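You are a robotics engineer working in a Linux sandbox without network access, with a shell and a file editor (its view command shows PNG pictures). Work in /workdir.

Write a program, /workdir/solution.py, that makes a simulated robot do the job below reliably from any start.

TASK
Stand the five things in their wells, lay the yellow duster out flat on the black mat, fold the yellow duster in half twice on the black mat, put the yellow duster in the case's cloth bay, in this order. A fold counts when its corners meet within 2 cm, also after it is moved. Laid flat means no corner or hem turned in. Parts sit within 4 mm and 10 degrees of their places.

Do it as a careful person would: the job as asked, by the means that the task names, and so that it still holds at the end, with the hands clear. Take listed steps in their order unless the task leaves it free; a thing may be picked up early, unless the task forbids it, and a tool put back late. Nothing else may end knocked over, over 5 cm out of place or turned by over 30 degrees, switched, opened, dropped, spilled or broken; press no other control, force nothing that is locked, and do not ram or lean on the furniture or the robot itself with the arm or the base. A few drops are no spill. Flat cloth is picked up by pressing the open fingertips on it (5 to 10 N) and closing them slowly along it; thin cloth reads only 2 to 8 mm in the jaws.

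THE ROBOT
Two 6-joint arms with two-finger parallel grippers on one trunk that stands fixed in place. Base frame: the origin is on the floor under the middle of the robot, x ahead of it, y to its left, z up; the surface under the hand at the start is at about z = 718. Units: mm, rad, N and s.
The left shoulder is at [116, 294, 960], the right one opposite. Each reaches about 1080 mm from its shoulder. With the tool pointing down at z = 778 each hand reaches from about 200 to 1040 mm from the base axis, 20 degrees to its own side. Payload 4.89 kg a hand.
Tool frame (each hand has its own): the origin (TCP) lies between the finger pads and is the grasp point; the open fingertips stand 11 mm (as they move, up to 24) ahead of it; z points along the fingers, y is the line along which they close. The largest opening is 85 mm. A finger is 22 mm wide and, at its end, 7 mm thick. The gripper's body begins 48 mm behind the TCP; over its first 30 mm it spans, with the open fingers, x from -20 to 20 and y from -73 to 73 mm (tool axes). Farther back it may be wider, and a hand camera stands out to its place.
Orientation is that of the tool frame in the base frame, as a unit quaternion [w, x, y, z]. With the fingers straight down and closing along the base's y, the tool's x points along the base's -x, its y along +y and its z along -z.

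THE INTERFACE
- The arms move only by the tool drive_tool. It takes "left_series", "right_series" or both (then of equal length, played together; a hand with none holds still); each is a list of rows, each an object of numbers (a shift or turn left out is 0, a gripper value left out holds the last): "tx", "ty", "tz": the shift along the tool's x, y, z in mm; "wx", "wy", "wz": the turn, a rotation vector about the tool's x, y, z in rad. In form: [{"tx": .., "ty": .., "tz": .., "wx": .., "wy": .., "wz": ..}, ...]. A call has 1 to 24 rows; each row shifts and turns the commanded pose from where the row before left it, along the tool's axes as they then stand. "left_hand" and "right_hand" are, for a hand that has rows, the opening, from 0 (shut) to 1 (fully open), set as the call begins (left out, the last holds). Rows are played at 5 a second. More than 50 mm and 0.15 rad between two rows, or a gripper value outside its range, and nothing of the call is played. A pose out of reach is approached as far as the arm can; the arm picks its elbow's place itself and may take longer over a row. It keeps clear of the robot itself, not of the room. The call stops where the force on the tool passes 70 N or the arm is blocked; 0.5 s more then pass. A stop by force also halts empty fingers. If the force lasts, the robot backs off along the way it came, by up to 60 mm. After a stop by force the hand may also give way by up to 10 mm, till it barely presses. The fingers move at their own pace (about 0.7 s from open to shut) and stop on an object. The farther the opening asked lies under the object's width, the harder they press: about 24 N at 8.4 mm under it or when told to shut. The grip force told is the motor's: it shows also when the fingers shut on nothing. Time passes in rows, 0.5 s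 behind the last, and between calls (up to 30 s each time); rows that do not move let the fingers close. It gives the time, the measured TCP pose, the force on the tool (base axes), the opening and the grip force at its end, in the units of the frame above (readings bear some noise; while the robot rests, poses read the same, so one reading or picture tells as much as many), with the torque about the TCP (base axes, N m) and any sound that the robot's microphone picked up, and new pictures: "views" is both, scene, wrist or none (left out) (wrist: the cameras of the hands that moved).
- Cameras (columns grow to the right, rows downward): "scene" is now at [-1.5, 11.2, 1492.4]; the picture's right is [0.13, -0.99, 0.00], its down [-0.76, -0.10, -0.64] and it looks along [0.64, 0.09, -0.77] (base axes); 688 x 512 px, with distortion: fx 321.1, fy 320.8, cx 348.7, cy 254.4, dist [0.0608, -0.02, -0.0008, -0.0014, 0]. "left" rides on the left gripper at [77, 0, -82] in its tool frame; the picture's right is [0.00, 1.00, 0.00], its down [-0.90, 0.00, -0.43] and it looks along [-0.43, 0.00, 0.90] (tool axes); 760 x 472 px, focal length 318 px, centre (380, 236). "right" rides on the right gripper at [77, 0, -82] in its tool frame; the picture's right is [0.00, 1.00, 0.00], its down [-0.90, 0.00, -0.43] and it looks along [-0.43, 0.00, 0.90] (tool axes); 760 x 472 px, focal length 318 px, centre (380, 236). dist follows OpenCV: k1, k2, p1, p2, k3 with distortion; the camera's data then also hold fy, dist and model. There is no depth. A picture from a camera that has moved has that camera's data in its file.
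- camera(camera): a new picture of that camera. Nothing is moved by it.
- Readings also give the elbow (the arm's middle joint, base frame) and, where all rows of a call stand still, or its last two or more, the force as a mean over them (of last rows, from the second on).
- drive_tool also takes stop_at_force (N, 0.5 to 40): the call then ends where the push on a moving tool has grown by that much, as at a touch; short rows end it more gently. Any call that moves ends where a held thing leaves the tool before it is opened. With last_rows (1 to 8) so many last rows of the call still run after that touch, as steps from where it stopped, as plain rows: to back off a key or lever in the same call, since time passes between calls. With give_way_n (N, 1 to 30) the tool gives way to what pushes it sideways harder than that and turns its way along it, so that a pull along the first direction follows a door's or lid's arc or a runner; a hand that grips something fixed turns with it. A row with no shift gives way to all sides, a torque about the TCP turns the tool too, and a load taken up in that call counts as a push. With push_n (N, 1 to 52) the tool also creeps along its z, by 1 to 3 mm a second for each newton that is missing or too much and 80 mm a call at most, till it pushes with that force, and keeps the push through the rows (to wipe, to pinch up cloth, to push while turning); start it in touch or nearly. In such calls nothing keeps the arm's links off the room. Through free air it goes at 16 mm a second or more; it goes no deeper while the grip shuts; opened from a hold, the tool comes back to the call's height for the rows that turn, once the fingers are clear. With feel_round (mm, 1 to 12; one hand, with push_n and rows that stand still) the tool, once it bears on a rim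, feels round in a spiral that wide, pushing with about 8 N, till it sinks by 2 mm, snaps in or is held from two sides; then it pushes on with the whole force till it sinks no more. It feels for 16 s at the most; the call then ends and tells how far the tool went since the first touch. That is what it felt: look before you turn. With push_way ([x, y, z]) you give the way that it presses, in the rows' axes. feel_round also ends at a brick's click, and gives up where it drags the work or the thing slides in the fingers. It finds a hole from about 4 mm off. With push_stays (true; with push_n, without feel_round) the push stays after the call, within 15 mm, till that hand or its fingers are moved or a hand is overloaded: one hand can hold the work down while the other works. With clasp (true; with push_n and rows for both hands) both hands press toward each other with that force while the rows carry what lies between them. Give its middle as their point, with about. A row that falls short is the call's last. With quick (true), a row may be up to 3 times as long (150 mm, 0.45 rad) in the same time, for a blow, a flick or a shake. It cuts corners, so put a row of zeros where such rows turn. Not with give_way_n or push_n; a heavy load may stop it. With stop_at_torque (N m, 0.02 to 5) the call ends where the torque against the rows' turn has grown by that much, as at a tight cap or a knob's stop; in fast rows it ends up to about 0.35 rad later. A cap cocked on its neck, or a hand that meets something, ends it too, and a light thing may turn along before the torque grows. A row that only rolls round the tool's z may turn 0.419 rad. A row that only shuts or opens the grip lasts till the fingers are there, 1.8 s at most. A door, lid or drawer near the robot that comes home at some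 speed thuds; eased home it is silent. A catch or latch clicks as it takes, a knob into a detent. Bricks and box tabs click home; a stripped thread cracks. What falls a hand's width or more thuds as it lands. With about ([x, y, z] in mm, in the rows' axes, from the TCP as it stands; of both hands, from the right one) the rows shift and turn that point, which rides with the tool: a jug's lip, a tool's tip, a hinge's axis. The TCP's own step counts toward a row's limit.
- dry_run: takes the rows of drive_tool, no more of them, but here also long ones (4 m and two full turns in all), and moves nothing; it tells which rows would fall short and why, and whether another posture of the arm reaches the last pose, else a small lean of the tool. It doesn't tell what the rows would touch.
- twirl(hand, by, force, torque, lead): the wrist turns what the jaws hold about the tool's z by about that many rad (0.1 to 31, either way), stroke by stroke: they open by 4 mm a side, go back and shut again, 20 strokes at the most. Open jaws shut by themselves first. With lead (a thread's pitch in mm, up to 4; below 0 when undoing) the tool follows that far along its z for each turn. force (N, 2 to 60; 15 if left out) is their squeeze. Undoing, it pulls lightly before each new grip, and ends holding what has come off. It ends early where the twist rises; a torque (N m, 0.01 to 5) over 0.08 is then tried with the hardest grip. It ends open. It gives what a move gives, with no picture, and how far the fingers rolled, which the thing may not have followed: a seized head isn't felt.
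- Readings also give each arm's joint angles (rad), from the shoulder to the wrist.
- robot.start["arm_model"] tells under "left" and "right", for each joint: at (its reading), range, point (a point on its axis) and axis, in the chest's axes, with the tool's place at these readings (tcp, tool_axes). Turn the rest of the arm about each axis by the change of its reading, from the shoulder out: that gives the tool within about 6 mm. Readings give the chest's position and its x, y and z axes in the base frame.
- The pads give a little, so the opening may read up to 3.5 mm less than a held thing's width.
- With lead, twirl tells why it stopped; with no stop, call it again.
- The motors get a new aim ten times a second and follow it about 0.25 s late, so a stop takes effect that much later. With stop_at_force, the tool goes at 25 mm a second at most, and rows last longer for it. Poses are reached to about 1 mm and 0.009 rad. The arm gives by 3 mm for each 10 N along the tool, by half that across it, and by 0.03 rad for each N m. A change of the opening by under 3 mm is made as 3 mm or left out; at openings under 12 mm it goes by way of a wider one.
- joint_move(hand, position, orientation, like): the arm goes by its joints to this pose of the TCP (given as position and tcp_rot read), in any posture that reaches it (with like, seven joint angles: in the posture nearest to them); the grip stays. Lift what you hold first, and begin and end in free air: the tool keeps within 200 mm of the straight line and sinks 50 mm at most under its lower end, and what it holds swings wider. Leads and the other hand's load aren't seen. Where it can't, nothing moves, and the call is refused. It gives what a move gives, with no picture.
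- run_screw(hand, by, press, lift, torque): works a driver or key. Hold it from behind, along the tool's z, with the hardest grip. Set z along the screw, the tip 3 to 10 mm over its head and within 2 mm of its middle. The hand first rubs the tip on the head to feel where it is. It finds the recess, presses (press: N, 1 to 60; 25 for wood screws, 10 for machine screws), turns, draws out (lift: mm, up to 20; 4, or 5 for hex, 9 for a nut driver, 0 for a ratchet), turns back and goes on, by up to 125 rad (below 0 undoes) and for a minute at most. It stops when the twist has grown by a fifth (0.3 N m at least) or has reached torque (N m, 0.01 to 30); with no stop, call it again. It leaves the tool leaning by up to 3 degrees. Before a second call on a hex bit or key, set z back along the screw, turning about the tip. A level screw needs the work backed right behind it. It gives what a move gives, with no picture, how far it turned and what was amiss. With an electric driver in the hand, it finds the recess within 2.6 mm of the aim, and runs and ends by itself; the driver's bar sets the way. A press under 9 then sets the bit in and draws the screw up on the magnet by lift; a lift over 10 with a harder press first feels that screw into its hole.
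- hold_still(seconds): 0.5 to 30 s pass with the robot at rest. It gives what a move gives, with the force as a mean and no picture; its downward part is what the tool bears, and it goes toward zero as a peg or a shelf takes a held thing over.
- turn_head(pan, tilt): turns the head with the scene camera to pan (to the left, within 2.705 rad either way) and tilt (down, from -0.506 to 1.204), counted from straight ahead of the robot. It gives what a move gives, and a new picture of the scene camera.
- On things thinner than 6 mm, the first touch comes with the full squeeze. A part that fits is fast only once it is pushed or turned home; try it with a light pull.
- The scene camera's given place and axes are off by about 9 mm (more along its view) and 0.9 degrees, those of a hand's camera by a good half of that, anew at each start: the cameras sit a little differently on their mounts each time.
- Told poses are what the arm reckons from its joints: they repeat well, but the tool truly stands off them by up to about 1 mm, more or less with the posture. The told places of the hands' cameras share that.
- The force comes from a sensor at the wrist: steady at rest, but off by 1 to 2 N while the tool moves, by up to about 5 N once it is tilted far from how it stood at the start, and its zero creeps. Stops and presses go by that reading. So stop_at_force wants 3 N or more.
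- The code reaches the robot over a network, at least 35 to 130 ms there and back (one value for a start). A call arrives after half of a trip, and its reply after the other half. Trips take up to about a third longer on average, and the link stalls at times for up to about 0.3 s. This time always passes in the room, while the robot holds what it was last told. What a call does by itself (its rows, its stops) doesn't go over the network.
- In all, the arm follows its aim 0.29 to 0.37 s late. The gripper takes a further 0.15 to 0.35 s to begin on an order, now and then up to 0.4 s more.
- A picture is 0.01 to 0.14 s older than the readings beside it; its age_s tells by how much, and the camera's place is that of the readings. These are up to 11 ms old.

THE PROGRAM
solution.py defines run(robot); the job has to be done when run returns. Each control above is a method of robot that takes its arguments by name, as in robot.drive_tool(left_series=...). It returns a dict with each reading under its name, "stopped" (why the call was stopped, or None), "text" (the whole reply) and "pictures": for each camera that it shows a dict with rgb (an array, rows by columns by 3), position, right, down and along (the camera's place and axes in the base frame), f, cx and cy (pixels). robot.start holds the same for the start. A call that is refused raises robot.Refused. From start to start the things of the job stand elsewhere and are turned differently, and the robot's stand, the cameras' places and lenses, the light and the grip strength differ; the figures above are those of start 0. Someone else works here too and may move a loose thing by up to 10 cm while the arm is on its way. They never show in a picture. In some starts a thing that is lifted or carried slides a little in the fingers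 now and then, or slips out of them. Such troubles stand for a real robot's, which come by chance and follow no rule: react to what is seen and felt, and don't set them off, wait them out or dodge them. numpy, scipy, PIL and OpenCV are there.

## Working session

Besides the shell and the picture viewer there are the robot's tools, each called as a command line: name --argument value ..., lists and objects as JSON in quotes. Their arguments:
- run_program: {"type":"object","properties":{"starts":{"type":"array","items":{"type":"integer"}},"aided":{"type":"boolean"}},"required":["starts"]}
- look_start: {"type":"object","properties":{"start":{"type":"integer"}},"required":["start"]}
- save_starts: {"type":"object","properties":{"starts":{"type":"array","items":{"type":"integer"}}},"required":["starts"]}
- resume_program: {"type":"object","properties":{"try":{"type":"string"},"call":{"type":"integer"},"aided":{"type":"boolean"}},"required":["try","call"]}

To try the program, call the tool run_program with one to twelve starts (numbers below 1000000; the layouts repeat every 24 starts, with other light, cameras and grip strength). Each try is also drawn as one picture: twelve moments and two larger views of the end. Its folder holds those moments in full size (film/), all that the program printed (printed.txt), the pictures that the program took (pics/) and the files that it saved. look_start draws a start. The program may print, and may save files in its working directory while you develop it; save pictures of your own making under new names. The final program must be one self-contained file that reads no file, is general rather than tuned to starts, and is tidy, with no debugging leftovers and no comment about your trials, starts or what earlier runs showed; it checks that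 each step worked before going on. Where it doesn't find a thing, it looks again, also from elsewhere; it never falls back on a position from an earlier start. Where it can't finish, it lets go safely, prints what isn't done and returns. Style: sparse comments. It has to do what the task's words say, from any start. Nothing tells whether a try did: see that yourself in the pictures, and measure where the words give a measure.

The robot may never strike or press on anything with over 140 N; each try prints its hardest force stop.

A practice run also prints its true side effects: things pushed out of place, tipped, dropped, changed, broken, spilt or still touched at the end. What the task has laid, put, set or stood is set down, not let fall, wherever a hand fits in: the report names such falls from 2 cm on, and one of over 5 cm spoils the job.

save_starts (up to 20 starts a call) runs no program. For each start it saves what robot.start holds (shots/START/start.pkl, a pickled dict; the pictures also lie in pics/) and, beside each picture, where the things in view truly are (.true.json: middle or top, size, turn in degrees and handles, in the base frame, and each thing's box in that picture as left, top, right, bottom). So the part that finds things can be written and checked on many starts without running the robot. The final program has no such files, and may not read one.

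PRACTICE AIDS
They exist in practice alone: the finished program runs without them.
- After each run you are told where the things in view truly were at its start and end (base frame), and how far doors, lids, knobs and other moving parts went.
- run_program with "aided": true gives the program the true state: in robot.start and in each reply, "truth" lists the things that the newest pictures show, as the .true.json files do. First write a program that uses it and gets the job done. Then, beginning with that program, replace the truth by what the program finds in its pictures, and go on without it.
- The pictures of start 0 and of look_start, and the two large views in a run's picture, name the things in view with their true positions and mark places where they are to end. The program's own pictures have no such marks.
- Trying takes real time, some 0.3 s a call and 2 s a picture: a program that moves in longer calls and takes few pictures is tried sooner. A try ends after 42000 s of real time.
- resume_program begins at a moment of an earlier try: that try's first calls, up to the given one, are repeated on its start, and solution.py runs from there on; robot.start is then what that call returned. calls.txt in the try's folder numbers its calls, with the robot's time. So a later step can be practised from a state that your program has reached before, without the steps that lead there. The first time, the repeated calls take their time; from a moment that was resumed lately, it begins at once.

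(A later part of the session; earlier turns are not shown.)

```bash
cd /workdir && ls -la . src dev && cat dev/b.sh && wc -l src/*.py
```

```text
.:
total 140
drwxr-xr-x  9 agent agent  4096 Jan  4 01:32 .
drwxr-xr-x 22 root  root   4096 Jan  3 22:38 ..
drwxr-xr-x  2 agent agent  4096 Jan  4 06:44 __pycache__
drwxr-xr-x  2 agent agent  4096 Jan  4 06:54 dev
drwxr-xr-x  2 agent agent  4096 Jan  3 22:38 pics
drwxr-xr-x 87 agent agent  4096 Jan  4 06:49 runs
drwxr-xr-x 90 agent agent  4096 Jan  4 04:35 shots
-rw-r--r--  1 agent agent 95543 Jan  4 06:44 solution.py
drwxr-xr-x  2 agent agent  4096 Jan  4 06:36 src
drwxr-xr-x  3 agent agent  4096 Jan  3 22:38 start0

dev:
total 4856
drwxr-xr-x 2 agent agent    4096 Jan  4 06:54 .
drwxr-xr-x 9 agent agent    4096 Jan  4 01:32 ..
-rwxr-xr-x 1 agent agent     199 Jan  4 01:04 b.sh
-rw-r--r-- 1 agent agent    1158 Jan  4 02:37 cl.py
-rwxr-xr-x 1 agent agent    1229 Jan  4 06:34 ct.sh
-rw-r--r-- 1 agent agent     275 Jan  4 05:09 ed.py
-rw-r--r-- 1 agent agent    3740 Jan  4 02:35 lib.py
-rw-r--r-- 1 agent agent 1096959 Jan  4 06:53 m1.png
-rw-r--r-- 1 agent agent 3714445 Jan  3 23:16 m2.png
-rw-r--r-- 1 agent agent     795 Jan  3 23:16 mont.py
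-rwxr-xr-x 1 agent agent     309 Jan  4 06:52 pt.sh
-rw-r--r-- 1 agent agent     721 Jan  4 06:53 pv.py
-rw-r--r-- 1 agent agent    1515 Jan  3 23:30 t1.py
-rw-r--r-- 1 agent agent    1604 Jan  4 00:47 t10.py
-rw-r--r-- 1 agent agent     861 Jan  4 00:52 t11.py
-rw-r--r-- 1 agent agent     991 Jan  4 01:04 t12.py
-rw-r--r-- 1 agent agent    1029 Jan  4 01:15 t13.py
-rw-r--r-- 1 agent agent     819 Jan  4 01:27 t14.py
-rw-r--r-- 1 agent agent     680 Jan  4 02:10 t15.py
-rw-r--r-- 1 agent agent     434 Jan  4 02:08 t16.py
-rw-r--r-- 1 agent agent    2023 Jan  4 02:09 t17.py
-rw-r--r-- 1 agent agent     959 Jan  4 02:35 t18.py
-rw-r--r-- 1 agent agent     931 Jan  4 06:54 t19.py
-rw-r--r-- 1 agent agent     523 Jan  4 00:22 t2.py
-rw-r--r-- 1 agent agent     867 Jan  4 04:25 t20.py
-rw-r--r-- 1 agent agent    1089 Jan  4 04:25 t21.py
-rw-r--r-- 1 agent agent     876 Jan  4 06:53 t22.py
-rw-r--r-- 1 agent agent     504 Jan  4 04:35 t23.py
-rw-r--r-- 1 agent agent    1176 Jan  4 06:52 t24.py
-rw-r--r-- 1 agent agent     702 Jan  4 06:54 t25.py
-rw-r--r-- 1 agent agent     412 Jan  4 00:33 t3.py
-rw-r--r-- 1 agent agent     352 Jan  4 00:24 t4.py
-rw-r--r-- 1 agent agent     747 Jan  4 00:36 t5.py
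-rw-r--r-- 1 agent agent     648 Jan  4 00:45 t6.py
-rw-r--r-- 1 agent agent    1225 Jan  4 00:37 t7.py
-rw-r--r-- 1 agent agent     741 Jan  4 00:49 t8.py
-rw-r--r-- 1 agent agent     531 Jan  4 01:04 t9.py
-rw-r--r-- 1 agent agent       0 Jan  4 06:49 which
-rw-r--r-- 1 agent agent    1013 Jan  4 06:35 z2.py
-rw-r--r-- 1 agent agent     673 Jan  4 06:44 z3.py
-rw-r--r-- 1 agent agent     637 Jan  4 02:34 zz.py

src:
total 192
drwxr-xr-x 2 agent agent  4096 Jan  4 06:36 .
drwxr-xr-x 9 agent agent  4096 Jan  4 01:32 ..
-rw-r--r-- 1 agent agent  7683 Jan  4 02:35 a_base.py
-rw-r--r-- 1 agent agent  5490 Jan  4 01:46 b_view.py
-rw-r--r-- 1 agent agent 12549 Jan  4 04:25 c_space.py
-rw-r--r-- 1 agent agent 16649 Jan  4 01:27 d_things.py
-rw-r--r-- 1 agent agent  8013 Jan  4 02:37 e_cloth.py
-rw-r--r-- 1 agent agent  8517 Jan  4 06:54 f_job.py
-rw-r--r-- 1 agent agent 17972 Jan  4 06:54 g_pack.py
-rw-r--r-- 1 agent agent 16043 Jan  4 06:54 h_fold.py
-rw-r--r-- 1 agent agent   311 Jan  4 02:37 x_all.py
-rw-r--r-- 1 agent agent   807 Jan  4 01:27 x_c1.py
-rw-r--r-- 1 agent agent   219 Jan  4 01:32 x_c2.py
-rw-r--r-- 1 agent agent   425 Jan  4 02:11 x_c3.py
-rw-r--r-- 1 agent agent  2595 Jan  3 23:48 x_common.py
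-rw-r--r-- 1 agent agent  1668 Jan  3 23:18 x_exp1.py
-rw-r--r-- 1 agent agent  1510 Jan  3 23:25 x_exp2.py
-rw-r--r-- 1 agent agent   799 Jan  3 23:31 x_exp3.py
-rw-r--r-- 1 agent agent  1041 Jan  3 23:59 x_exp4.py
-rw-r--r-- 1 agent agent  1331 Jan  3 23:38 x_exp5.py
-rw-r--r-- 1 agent agent  1443 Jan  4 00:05 x_exp6.py
-rw-r--r-- 1 agent agent   797 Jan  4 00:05 x_exp7.py
-rw-r--r-- 1 agent agent   794 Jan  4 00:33 x_exp8.py
-rw-r--r-- 1 agent agent   964 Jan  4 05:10 x_f2.py
-rw-r--r-- 1 agent agent  1128 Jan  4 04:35 x_p1.py
-rw-r--r-- 1 agent agent  2264 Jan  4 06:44 x_p2.py
-rw-r--r-- 1 agent agent   196 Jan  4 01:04 x_pack.py
-rw-r--r-- 1 agent agent  1672 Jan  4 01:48 x_rel.py
-rw-r--r-- 1 agent agent  4006 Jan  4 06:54 x_trace.py
#!/bin/bash
cd /workdir; cat src/[a-w]_*.py > solution.py; [ $# -gt 0 ] && cat src/x_trace.py >> solution.py; for x in "$@"; do cat src/x_$x.py >> solution.py; done; python -m py_compile solution.py
   195 src/a_base.py
   111 src/b_view.py
   251 src/c_space.py
   309 src/d_things.py
   137 src/e_cloth.py
   156 src/f_job.py
   324 src/g_pack.py
   254 src/h_fold.py
     8 src/x_all.py
    18 src/x_c1.py
     7 src/x_c2.py
    10 src/x_c3.py
    47 src/x_common.py
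    30 src/x_exp1.py
    28 src/x_exp2.py
    14 src/x_exp3.py
    21 src/x_exp4.py
    24 src/x_exp5.py
    25 src/x_exp6.py
    16 src/x_exp7.py
    17 src/x_exp8.py
    19 src/x_f2.py
    20 src/x_p1.py
    33 src/x_p2.py
     5 src/x_pack.py
    24 src/x_rel.py
    57 src/x_trace.py
  2160 total
```

```bash
cd /workdir && cat src/a_base.py src/b_view.py src/c_space.py
```

```text
"""Packs the guitar care case: five things into their wells, then the duster, flattened and folded twice."""
import collections
import contextlib
import functools
import itertools

import cv2
import numpy as np
from scipy import ndimage, optimize
from scipy.spatial.transform import Rotation

HANDS = ("left", "right")
UP = np.array([0.0, 0.0, 1.0])
LENS = np.array([77.0, 0.0, -82.0])


class Trouble(Exception):
    """A step that could not be carried out."""


# ---------------------------------------------------------------- geometry

def unit(v):
    v = np.asarray(v, float)
    return v / max(np.linalg.norm(v), 1e-9)


def length(v):
    return np.linalg.norm(v, axis=-1)


def turn(rotvec):
    return Rotation.from_rotvec(rotvec).as_matrix()


def rotvec(matrix):
    return Rotation.from_matrix(matrix).as_rotvec()


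def heading(angle):
    return np.array([np.cos(angle), np.sin(angle), 0.0])


def bearing(v):
    return np.arctan2(v[1], v[0])


def wrap(angle, period=2 * np.pi):
    return (angle + period / 2) % period - period / 2


def at_height(p, z):
    return np.array([p[0], p[1], z], float)


def tool_axes(along, closing):
    z = unit(along)
    y = unit(closing - z * (closing @ z))
    return np.column_stack([np.cross(y, z), y, z])


def compose(a, b):
    """Poses are pairs of a place and axes; this is b, given in the frame of a."""
    return a[0] + a[1] @ b[0], a[1] @ b[1]


def inverse(a):
    return -a[1].T @ a[0], a[1].T


def facing(yaw, lean=0.0):
    """Fingers down and leaning toward yaw, with the camera behind them."""
    return turn(UP * yaw) @ turn([0, np.pi - lean, 0])


# ---------------------------------------------------------------- arms

class Chain:
    """Kinematic model of one arm."""
    JOINTS = [0, 1, 3, 4, 5, 6]

    def __init__(self, model, chest):
        self.zero = np.array(model["at"])[self.JOINTS]
        self.range = np.array(model["range"])[self.JOINTS]
        self.points = np.array(model["point"])[self.JOINTS] + chest
        self.axes = np.array([unit(a) for a in np.array(model["axis"])[self.JOINTS]])
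        self.skews = [np.cross(np.eye(3), a) for a in self.axes]
        self.tcp = np.array(model["tcp"]) + chest
        self.tool = Rotation.from_matrix(np.array(model["tool_axes"]).T).as_matrix()
        self.base = self.points[0]
        lateral, out = self.axes[1], np.cross(self.axes[1], UP)
        wrist = self.points[4] + self.axes[4] * ((self.points[5] - self.points[4]) @ self.axes[4])
        self.upper, self.fore = [length(np.cross(v, lateral)) for v in np.diff(self.points[1:4], axis=0)]
        self.link, self.hand = length(wrist - self.points[4]), length(self.tcp - wrist)
        self.side = (wrist - self.base) @ lateral
        self.signs = np.sign([self.axes[0][2], 1, 1, 1, self.axes[4] @ out, self.axes[5][2]])
        self.zero_posture = self.posture(self.tcp, self.tool)

    def forward(self, q):
        rot, shift, points, axes = np.eye(3), np.zeros(3), [], []
        for point, axis, skew, angle in zip(self.points, self.axes, self.skews, q - self.zero):
            points.append(rot @ point + shift)
            axes.append(rot @ axis)
            rot = rot @ (np.eye(3) + np.sin(angle) * skew + (1 - np.cos(angle)) * skew @ skew)
            shift = points[-1] - rot @ point
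        return rot @ self.tcp + shift, rot @ self.tool, np.array(points), np.array(axes)

    def solve(self, p, rot, margin=0.1):
        """Elbow-up joint angles for a pose, or None."""
        angles = self.posture(p, rot)
        if angles is None:
            return None
        q = self.zero + (angles - self.zero_posture) * self.signs
        q[5] = wrap(q[5])
        return q if np.all((q > self.range[:, 0] + margin) & (q < self.range[:, 1] - margin)) else None

    def posture(self, p, rot):
        wrist = p - rot[:, 2] * self.hand - self.base
        span = length(wrist[:2])
        if span < abs(self.side) + 60:
            return None
        yaw = bearing(wrist) - np.arcsin(self.side / span)
        local = np.array([heading(yaw), heading(yaw + np.pi / 2), UP])
        wrist, (x, _, z) = local @ wrist, (local @ rot).T
        if abs(z[1]) > 0.95:
            return None
        link = unit([-z[2], 0, z[0]])
        out, _, high = wrist - link * self.link
        cosine = (out ** 2 + high ** 2 - self.upper ** 2 - self.fore ** 2) / (2 * self.upper * self.fore)
        if abs(cosine) > 1:
            return None
        elbow = np.arccos(cosine)
        rise = np.arctan2(high, out) + np.arctan2(self.fore * np.sin(elbow), self.upper + self.fore * cosine)
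        roll = np.arctan2(-link @ (local @ rot[:, 1]), -link @ x)
        return np.array([yaw, -rise, elbow, np.arctan2(link[2], link[0]) - rise + elbow, np.arcsin(z[1]), roll])


class Body:
    """The robot, with its latest readings and straight-line moves."""

    def __init__(self, robot):
        self.robot = robot
        self.reading = robot.start
        chest = np.array(robot.start["chest position"])
        self.chain = {h: Chain(robot.start["arm_model"][h], chest) for h in HANDS}

    def pose(self, hand):
        w, x, y, z = self.reading[hand + "_tcp_rot"]
        return np.array(self.reading[hand + "_position"]), Rotation.from_quat([x, y, z, w]).as_matrix()

    def joints(self, hand):
        return np.array(self.reading[hand + "_joint angles"])[Chain.JOINTS]

    def width(self, hand):
        return self.reading[hand + "_width"]

    def force(self, hand):
        return np.array(self.reading[hand + "_force"])

    def drive(self, **arguments):
        self.reading = self.robot.drive_tool(**arguments)
        return self.reading["stopped"]

    def follow(self, paths, step=45.0, swing=0.14, grip=None, **options):
        """Takes each hand through its poses, all in time with each other. Returns why it stopped early, if so."""
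        rows, aims = {h: [] for h in paths}, {h: [] for h in paths}
        last = {h: self.pose(h) for h in paths}
        for goals in zip(*paths.values()):
            legs = {h: (p - last[h][0], rotvec(last[h][1].T @ rot)) for h, (p, rot) in zip(paths, goals)}
            count = int(max(max(length(s) / step, length(w) / swing) for s, w in legs.values())) + 1
            for h, (shift, spin) in legs.items():
                for i in range(count):
                    local = (last[h][1] @ turn(spin * i / count)).T @ shift
                    values = np.concatenate([local, spin]) / count
                    rows[h].append(dict(zip(("tx", "ty", "tz", "wx", "wy", "wz"), values.tolist())))
                    aims[h].append(last[h][0] + shift * (i + 1) / count)
            last = dict(zip(paths, goals))
        openings = {h + "_hand": float(np.clip(mm / 85, 0, 1)) for h, mm in (grip or {}).items()}
        for first in range(0, len(next(iter(rows.values()))), 24):
            stopped = self.drive(**{h + "_series": r[first:first + 24] for h, r in rows.items()}, **openings, **options)
            if stopped:
                return stopped
            if any(length(self.pose(h)[0] - aims[h][first:first + 24][-1]) > 15 for h in paths):
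                return "an arm fell short"
            openings = {}
        return None

    def move(self, hand, p, rot=None, grip=None, **options):
        rot = self.pose(hand)[1] if rot is None else rot
        return self.follow({hand: [(p, rot)]}, grip=None if grip is None else {hand: grip}, **options)

    def jaws(self, openings, rows=1, **options):
        series = {h + "_series": [{"tx": 0.0}] * rows for h in openings}
        return self.drive(**series, **{h + "_hand": float(np.clip(mm / 85, 0, 1)) for h, mm in openings.items()},
                          **options)


# ---------------------------------------------------------------- pictures

class View:
    """One picture. mount is the camera's small shift and turn from its told place; tool is its hand's pose."""

    def __init__(self, picture, mount=np.zeros(6), tool=None, opening=85.0):
        self.rgb = np.asarray(picture["rgb"])
        self.told_place = np.array(picture["position"], float)
        self.told_axes = np.column_stack([picture["right"], picture["down"], picture["along"]])
        self.focal = np.array([picture["f"], picture.get("fy", picture["f"])])
        self.centre = np.array([picture["cx"], picture["cy"]]) - 0.5
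        self.dist = picture.get("dist")
        self.tool, self.opening = tool, opening
        self.smooth = cv2.GaussianBlur(self.rgb.astype(np.float32), (0, 0), 0.8)
        self.grey = self.smooth.mean(axis=2)
        self.remount(mount)

    def remount(self, mount):
        self.mount = mount
        self.place = self.told_place + self.told_axes @ mount[:3]
        self.axes = self.told_axes @ turn(mount[3:])
        self.__dict__.pop("clear", None)

    def clear(self):
        """The part of the picture that the hand doesn't hide."""
        clear = np.pad(np.ones(np.array(self.grey.shape) - 4, bool), 2)
        half, tip = self.opening / 2, tip_reach(self.opening)
        sections = [(12, half - 0.5, half + 8.5, tip + 0.5), (12, half - 0.5, half + 14, tip - 8),
                    (12, half - 0.5, half + 18, tip - 36), (20, half - 1, half + 34, tip - 50), (20, 0, 75, -75)]
        for (first, second), side in itertools.product(zip(sections, sections[1:]), (-1, 1) if self.tool else ()):
            corners = [(x, side * y, z) for w, *ys, z in (first, second) for x in (-w, w) for y in ys]
            clear &= ~self.shadow(self.tool[0] + corners @ self.tool[1].T)
        if self.tool:
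            clear[int(self.project(self.tool[0] + self.tool[1] @ [38, 0, -61])[1]):] = False
        return clear

    def shadow(self, points):
        """The part of the picture that a convex body with these corners covers."""
        mask = np.zeros(self.grey.shape, np.uint8)
        cv2.fillConvexPoly(mask, cv2.convexHull(np.int32(np.clip(self.project(points), -3e3, 3e3).round())), 1)
        return mask > 0

    def project(self, points):
        local = (np.asarray(points) - self.place) @ self.axes
        flat = local[..., :2] / np.maximum(local[..., 2:], 1e-3)
        if self.dist is not None:
            k1, k2, p1, p2, k3 = self.dist
            x, y = np.clip(flat[..., 0], -9, 9), np.clip(flat[..., 1], -9, 9)
            r2 = np.minimum(x * x + y * y, 2.0)
            gain = 1 + r2 * (k1 + r2 * (k2 + r2 * k3))
            flat = np.stack([x * gain + 2 * p1 * x * y + p2 * (r2 + 2 * x * x),
                             y * gain + 2 * p2 * x * y + p1 * (r2 + 2 * y * y)], axis=-1)
        return flat * self.focal + self.centre

    def scale(self, point):
        """Pixels per mm at a point."""
        return self.focal[0] / max((point - self.place) @ self.axes[:, 2], 60)

    def rays(self, pixels):
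        flat = (np.asarray(pixels, float) - self.centre) / self.focal
        return np.concatenate([flat, np.ones_like(flat[..., :1])], axis=-1) @ self.axes.T

    def on_level(self, pixels, z):
        rays = self.rays(pixels)
        return self.place + rays * (z - self.place[2]) / np.minimum(rays[..., 2:], -1e-3)

    def sample(self, image, points):
        """Values of an image of this view at points of the room; 0 outside the picture."""
        pixels = np.clip(self.project(points), -9, 9999).astype(np.float32)
        grid = pixels.reshape(-1, pixels.shape[-2], 2)
        values = cv2.remap(np.asarray(image, np.float32), grid, None, cv2.INTER_LINEAR)
        return values.reshape(pixels.shape[:-1] + image.shape[2:])


class Frame:
    """A level frame on the table."""

    def __init__(self, origin, yaw):
        self.origin, self.yaw = np.asarray(origin, float), yaw
        self.axes = turn(UP * yaw)

    def to_room(self, local):
        return self.origin + np.asarray(local, float) @ self.axes.T

    def to_local(self, points):
        return (np.asarray(points) - self.origin) @ self.axes

    def grid(self, xs, ys, z=0.0):
        x, y = np.meshgrid(xs, ys)
        return self.to_room(np.stack([x, y, np.full(x.shape, z)], axis=-1))


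def find_edges(view, points, outward, along, reach, usable, image=None, least=3.0):
    """Looks along each outward direction for a dark-to-light edge. Gives pixels, their normals and which were found."""
    image = view.grey if image is None else image
    pixels = view.project(points)
    ahead = view.project(points + outward) - pixels
    tangents = view.project(points + along) - pixels
    normals = tangents[:, ::-1] * [1, -1] / np.maximum(length(tangents), 1e-9)[:, None]
    normals *= np.sign(np.sum(normals * ahead, axis=1))[:, None]
    steps = np.arange(-reach - 1, reach + 1.01, 0.25)
    lines = np.clip(pixels[:, None] + steps[:, None] * normals[:, None], -9, 9999).astype(np.float32)
    profile = cv2.remap(image, lines, None, cv2.INTER_CUBIC)
    slope = ndimage.gaussian_filter1d(profile, 2.5, axis=1, order=1, mode="nearest") * 4
    best = slope.argmax(axis=1)
    seen = cv2.remap(usable.astype(np.uint8), lines, None, cv2.INTER_NEAREST).all(axis=1)
    found = seen & (slope.max(axis=1) > least) & (np.abs(steps[best]) < reach)
    return pixels + steps[best][:, None] * normals, normals, found


# ---------------------------------------------------------------- the bench

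# Sizes in the bench frame: origin on the table under the cloth bay's middle, x toward the mat, y toward the back.
MAT, MAT_HALF = np.array([365.6, -31.6, 0.0]), 210.0
BOARD_TOP, BAY_FLOOR, WELL_FLOOR, FOAM_TOP = 12.0, 17.0, 24.0, 42.5
RIM, RIM_HALF = (-68.5, 0.2, 44.5, (374.4, 223.3)), 0.9
TABLE = (-604, 588, -278, 620, -60, 0)
BOARD = (-280, 140, -239, 121, 0, BOARD_TOP)
CASE = (-258, 121, -115, 115, 0, BAY_FLOOR)
BAY = (-113, 113, -109, 109)
WALLS = [(-258, -113, -115, 115, 0, 44), (113, 121, -115, 115, 0, 44),
         (-113, 113, -115, -109, 0, 44), (-113, 113, 109, 115, 0, 44)]
KEEP_OUT = [(270, 480, 335, 620, 0, 1500), (-1200, -215, -1200, -298, -60, 48), (-1200, -330, -1200, -300, 0, 110)]
WELLS = {"tin": (-215.4, -12.3, 52.8), "tuner": (-184.3, -78.1, 43.1, 25.1), "slide": (-144.6, -12.1, 24.9),
         "oil": (-147.8, 64.9, 29.7), "cleaner": (-217.8, 64.7, 38.8)}


def inside(points, box, grow=0.0):
    x, y = points[..., 0], points[..., 1]
    return (x > box[0] - grow) & (x < box[1] + grow) & (y > box[2] - grow) & (y < box[3] + grow)


def on_mat(points, grow=0.0):
    return np.abs(points - MAT)[..., :2].max(axis=-1) < MAT_HALF + grow


def tip_reach(opening):
    """How far the fingertips stand ahead of the TCP."""
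    return np.sqrt(57.15 ** 2 - (opening / 2 - 5) ** 2) - 33


def hand_balls(opening):
    """The hand as balls (x, y, z, radius) in the tool frame."""
    half, tip = opening / 2, tip_reach(opening)
    finger = [(x, half + 3.7, tip - back, 3.7) for x in (-8, 0, 8) for back in (3, 11, 19, 27)]
    finger += [(x, y, z, r) for x in (-7, 7) for y, z, r in (
        (half + 8, tip - 38, 8), (half + 18, tip - 56, 13), (half * 0.6 + 38, -50 - half / 2, 13), (52, -85, 17),
        (15, -68, 15))]
    finger = np.array(finger)
    return np.vstack([finger, finger * [1, -1, 1, 1], [(0, 0, z, 43) for z in (-110, -150, -195, -242)],
                      [(80, 0, -93, 31), (50, 0, -110, 22)]])


def placed(balls, p, rot):
    return np.column_stack([p + balls[:, :3] @ rot.T, balls[:, 3]])


def arm_balls(chain, q):
    _, _, points, axes = chain.forward(q)
    elbow = points[2] + axes[2] * 131
    links = [(points[0], points[1], 3, 62), (points[1], elbow, 9, 54), (elbow, points[2], 3, 57),
             (points[2], points[3], 9, 42), (points[3] - axes[3] * 20, points[4], 5, 44),
             (points[4] - axes[4] * 10, points[4] + axes[4] * 110, 4, 44)]
    return np.vstack([np.column_stack([np.linspace(a, b, n), np.full(n, r)]) for a, b, n, r in links])


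def gap_between(these, those):
    return (length(these[:, None, :3] - those[:, :3]) - these[:, 3:] - those[:, 3]).min()


class Obstacles:
    """Boxes and cylinders, each given as (middle, axes, half sizes, whether round)."""

    def __init__(self, solids):
        self.middles, self.axes, self.halves, self.round = (np.array(part) for part in zip(*solids))

    def gap(self, balls):
        local = np.abs((balls[None, :, :3] - self.middles[:, None]) @ self.axes)
        local[self.round, :, 0] = length(local[self.round, :, :2])
        local[self.round, :, 1] = -1e3
        beyond = local - self.halves[:, None]
        return (length(np.maximum(beyond, 0)) + np.minimum(beyond.max(axis=2), 0) - balls[:, 3]).min()


def block(frame, box):
    low, high = np.array(box[::2], float), np.array(box[1::2], float)
    return frame.to_room((low + high) / 2), frame.axes, (high - low) / 2, False


def sketch(points, slant, level):
    """Rough colours of the bench, seen along slant at points that lie at the given level."""
    table, foam = (points + slant / slant[2] * (z - level) for z in (0, FOAM_TOP))
    colours = np.empty(points.shape, np.float32)
    colours[:] = 180, 175, 170
    colours[on_mat(table)] = 85, 75, 72
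    colours[inside(table, BOARD)] = 170, 125, 95
    colours[inside(foam, CASE) | inside((foam + 2 * table) / 3, CASE)] = 120, 50, 50
    colours[inside(foam, CASE, -6)] = 135, 120, 122
    colours[inside(foam, BAY)] = 90, 82, 80
    for x, y, *size in WELLS.values():
        offset = np.abs(foam[..., :2] - [x, y]) / np.array(size) * 2
        colours[(length(offset) if len(size) == 1 else offset.max(axis=-1)) < 1] = 50
    return colours


def match_sketch(view, guess, middle, half, level, span, yaws, step):
    """Slides and turns a part of the sketch over a picture. Gives the best likeness and its bench frame."""
    ticks = np.arange(-int(np.hypot(*half) / step), int(np.hypot(*half) / step) + 1) * step
    field = np.arange(-int(span / step) - len(ticks) // 2, int(span / step) + len(ticks) // 2 + 1) * step
    ground = Frame(guess.to_room([*middle, 0]), 0.0)
    points = ground.grid(field, field, level)
    seen = view.sample(view.clear, points) > 0.5
    picture = np.clip(view.sample(view.smooth, points), 50, 180)
    picture[~seen] = picture[seen].mean(axis=0) if seen.any() else 0
    best = (0.0, guess)
    for yaw in guess.yaw + yaws:
        local = Frame([*middle, 0], -yaw).grid(ticks, ticks)
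        used = np.all(np.abs(local[..., :2] - middle) < half, axis=-1) & ~on_mat(local, -70)
        pattern = sketch(local, (view.place - guess.origin) @ turn(UP * yaw), level)
        pattern = (pattern - pattern[used].mean(axis=0)) * used[..., None]
        weights = used.astype(np.float32)
        spread = cv2.matchTemplate((picture ** 2).sum(axis=2), weights, cv2.TM_CCORR) - sum(
            cv2.matchTemplate(c, weights, cv2.TM_CCORR) ** 2 for c in cv2.split(picture)) / used.sum()
        likeness = cv2.matchTemplate(picture, pattern, cv2.TM_CCORR) / np.sqrt(
            np.maximum(spread, 100 * used.sum()) * (pattern ** 2).sum())
        _, score, _, spot = cv2.minMaxLoc(likeness)
        if score > best[0]:
            centre = ground.to_room([*field[np.array(spot) + len(ticks) // 2], 0])
            best = (score, Frame(centre - turn(UP * yaw) @ [*middle, 0], yaw))
    return best


def box_outline(x, y, z, size, count):
    along = np.linspace(-0.38, 0.38, count)[:, None]
    sides = [np.array(side) for side in ((1, 0, 0), (-1, 0, 0), (0, 1, 0), (0, -1, 0))]
    return (np.vstack([[x, y, z] + (s / 2 + along * np.cross(UP, s)) * [*size, 0] for s in sides]),
            np.repeat(sides, count, axis=0))


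def well_rims(names):
    rims = []
    ring = np.array([heading(a) for a in np.linspace(0, 2 * np.pi, 32, endpoint=False)])
    for x, y, *size in (WELLS[name] for name in names):
        rims.append(([x, y, FOAM_TOP] + ring * size[0] / 2, ring) if len(size) == 1
                    else box_outline(x, y, FOAM_TOP, size, 8))
    return [np.vstack(part) for part in zip(*rims)]


def finger_edges(view):
    """Points, outward directions and tangents of the outline of the open finger pads."""
    edges = [((11, y, 7.5), (0, 0, 1), (0, 1, 0)) for y in np.linspace(44.5, 47.8, 6)]
    edges += [((-11, 42.9, z), (0, -1, 0), (0, 0, 1)) for z in np.linspace(-20, 5, 12)]
    edges += [((11, 49.1, z), (0, 1, 0), (0, 0, 1)) for z in np.linspace(2, 6, 4)]
    points, outward, along = np.vstack([edges, np.multiply(edges, [1, -1, 1])]).transpose(1, 0, 2) @ view.tool[1].T
    return points + view.tool[0], outward, along


def spot_fingers(view, steady):
    """Points on the pads' outline, and the pixels at which they stand out most from the background."""
    points, outward, _ = finger_edges(view)
    ticks = np.arange(-16, 16.1, 1.25)
    shifts = np.array(list(itertools.product(ticks, ticks, ticks * 1.4))) @ view.axes.T
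    outer, inner = (view.sample(steady, points + outward * side + shifts[:, None]) for side in (1.2, -1.2))
    return points, view.project(points + shifts[np.minimum(outer - inner, 40).sum(axis=1).argmax()])


def calibrate(sightings, bench, fixed=False):
    """Fits a camera's mount, and the bench frame unless it is fixed, to the edges of wells, mat and fingers.

    sightings pairs each view with where the bench roughly seems to be in it, and the middle of what it shows.
    """
    scale = np.array([1, 1, 1, 1e-3, 1e-3, 1e-3])
    marks, outward = (np.vstack(part) for part in zip(well_rims(WELLS), box_outline(*MAT, [2 * MAT_HALF] * 2, 14)))
    views = [view for view, _, _ in sightings]
    steady = np.mean([np.minimum(view.grey, 140) for view in views], axis=0)

    def applied(x):
        for view in views:
            view.remount(x[:6] * scale)
        return bench if fixed else Frame(bench.origin + x[6:9], bench.yaw + x[9] * 1e-3)

    def rough_errors(x):
        frame = applied(x)
        errors = [view.project(frame.to_room(points)) - pixels for view, points, pixels in rough]
        return np.append(np.vstack(errors + [views[0].project(pad_points) - pad_pixels]), x * ([0.2] * 6 + [0.01] * 4))

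    def edge_errors(x):
        points = applied(x).to_room(marks)
        return np.concatenate([np.sum((view.project(points if own is None else own) - pixels) * normals, axis=1)[found]
                               for view, own, pixels, normals, found in edges] + [x / 20])

    x = np.zeros(10)
    applied(x)
    rough = [(view, points, view.project(seeming.to_room(points))) for view, seeming, middle in sightings
             for points in [box_outline(*middle, (200, 200), 2)[0]]]
    pad_points, pad_pixels = spot_fingers(views[0], steady)
    x = optimize.least_squares(rough_errors, x, loss="soft_l1", f_scale=2).x
    for reach in (7, 4, 2):
        frame = applied(x)
        sides = outward @ frame.axes.T
        edges = [(view, None, *find_edges(view, frame.to_room(marks), sides, np.cross(UP, sides), reach, view.clear))
                 for view in views]
        edges += [(view, pads[0], *find_edges(view, *pads, reach, steady >= 0, steady, 8))
                  for view in views for pads in [finger_edges(view)]]
        fit = optimize.least_squares(edge_errors, x, loss="soft_l1" if reach > 4 else "cauchy", f_scale=reach / 4)
        x = fit.x
    if np.sum(np.abs(fit.fun) < 1) < 30 * len(views):
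        raise Trouble("the pictures of the bench don't agree")
    return x[:6] * scale, applied(x)


def fit_case(case, sights, wells, reaches, with_rim=True):
    """Shifts and turns the case's frame onto the edges of empty wells and of its red rim.

    sights pairs each view with its usable part. Also gives the share of the edges that fit.
    """
    def varied(x):
        return Frame(pivot + [x[0], x[1], 0] + turn(UP * x[2] / 300) @ (case.origin - pivot), case.yaw + x[2] / 300)

    def errors(x):
        return np.concatenate([np.sum((view.project(varied(x).to_room(local)) - pixels) * normals, axis=1)[found]
                               for view, local, pixels, normals, found in edges] + [x * [0.3, 0.3, stiffness]])

    def marks(view):
        if wells:
            yield *well_rims(wells), view.grey
        if with_rim:
            points, outward = box_outline(*RIM, 30)
            outward = outward * np.sign(np.sum((points - case.to_local(view.place)) * outward, axis=1))[:, None]
            logs = np.log(view.smooth + 12)
            yield points + outward * RIM_HALF, outward, 100 * (logs[..., 1] - logs[..., 0])

    pivot, stiffness = (case.origin, 0.3) if with_rim else (case.to_room(well_rims(wells)[0].mean(axis=0)), 10)
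    x = np.zeros(3)
    for reach in reaches:
        frame = varied(x)
        edges = [(view, local, *find_edges(view, frame.to_room(local), sides, np.cross(UP, sides),
                                           max(2, reach * view.scale(pivot)), usable, image))
                 for view, usable in sights for local, outward, image in marks(view)
                 for sides in [outward @ frame.axes.T]]
        fit = optimize.least_squares(errors, x, loss="soft_l1" if reach > 3 else "cauchy", f_scale=max(0.7, reach / 4))
        x = fit.x
    return varied(x), np.sum(np.abs(fit.fun) < 1.5) / (len(fit.fun) + 10)


def settle_on_mat(view, bench):
    """Corrects the small error of one picture's pose by the mat's border."""
    marks, outward = box_outline(*MAT, [2 * MAT_HALF] * 2, 30)
    marks, outward = bench.to_room(marks), outward @ bench.axes.T

    def errors(x):
        view.remount(mount + x * [1, 1, 1, 3e-3, 3e-3, 3e-3])
        return np.append(np.sum((view.project(marks) - pixels) * normals, axis=1)[found], x * 0.5)

    x, clear, mount = np.zeros(6), view.clear, view.mount
    for reach in (5, 2):
        pixels, normals, found = find_edges(view, marks, outward, np.cross(UP, outward), reach, clear, least=10)
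        x = optimize.least_squares(errors, x, loss="soft_l1", f_scale=0.5).x
        errors(x)
```

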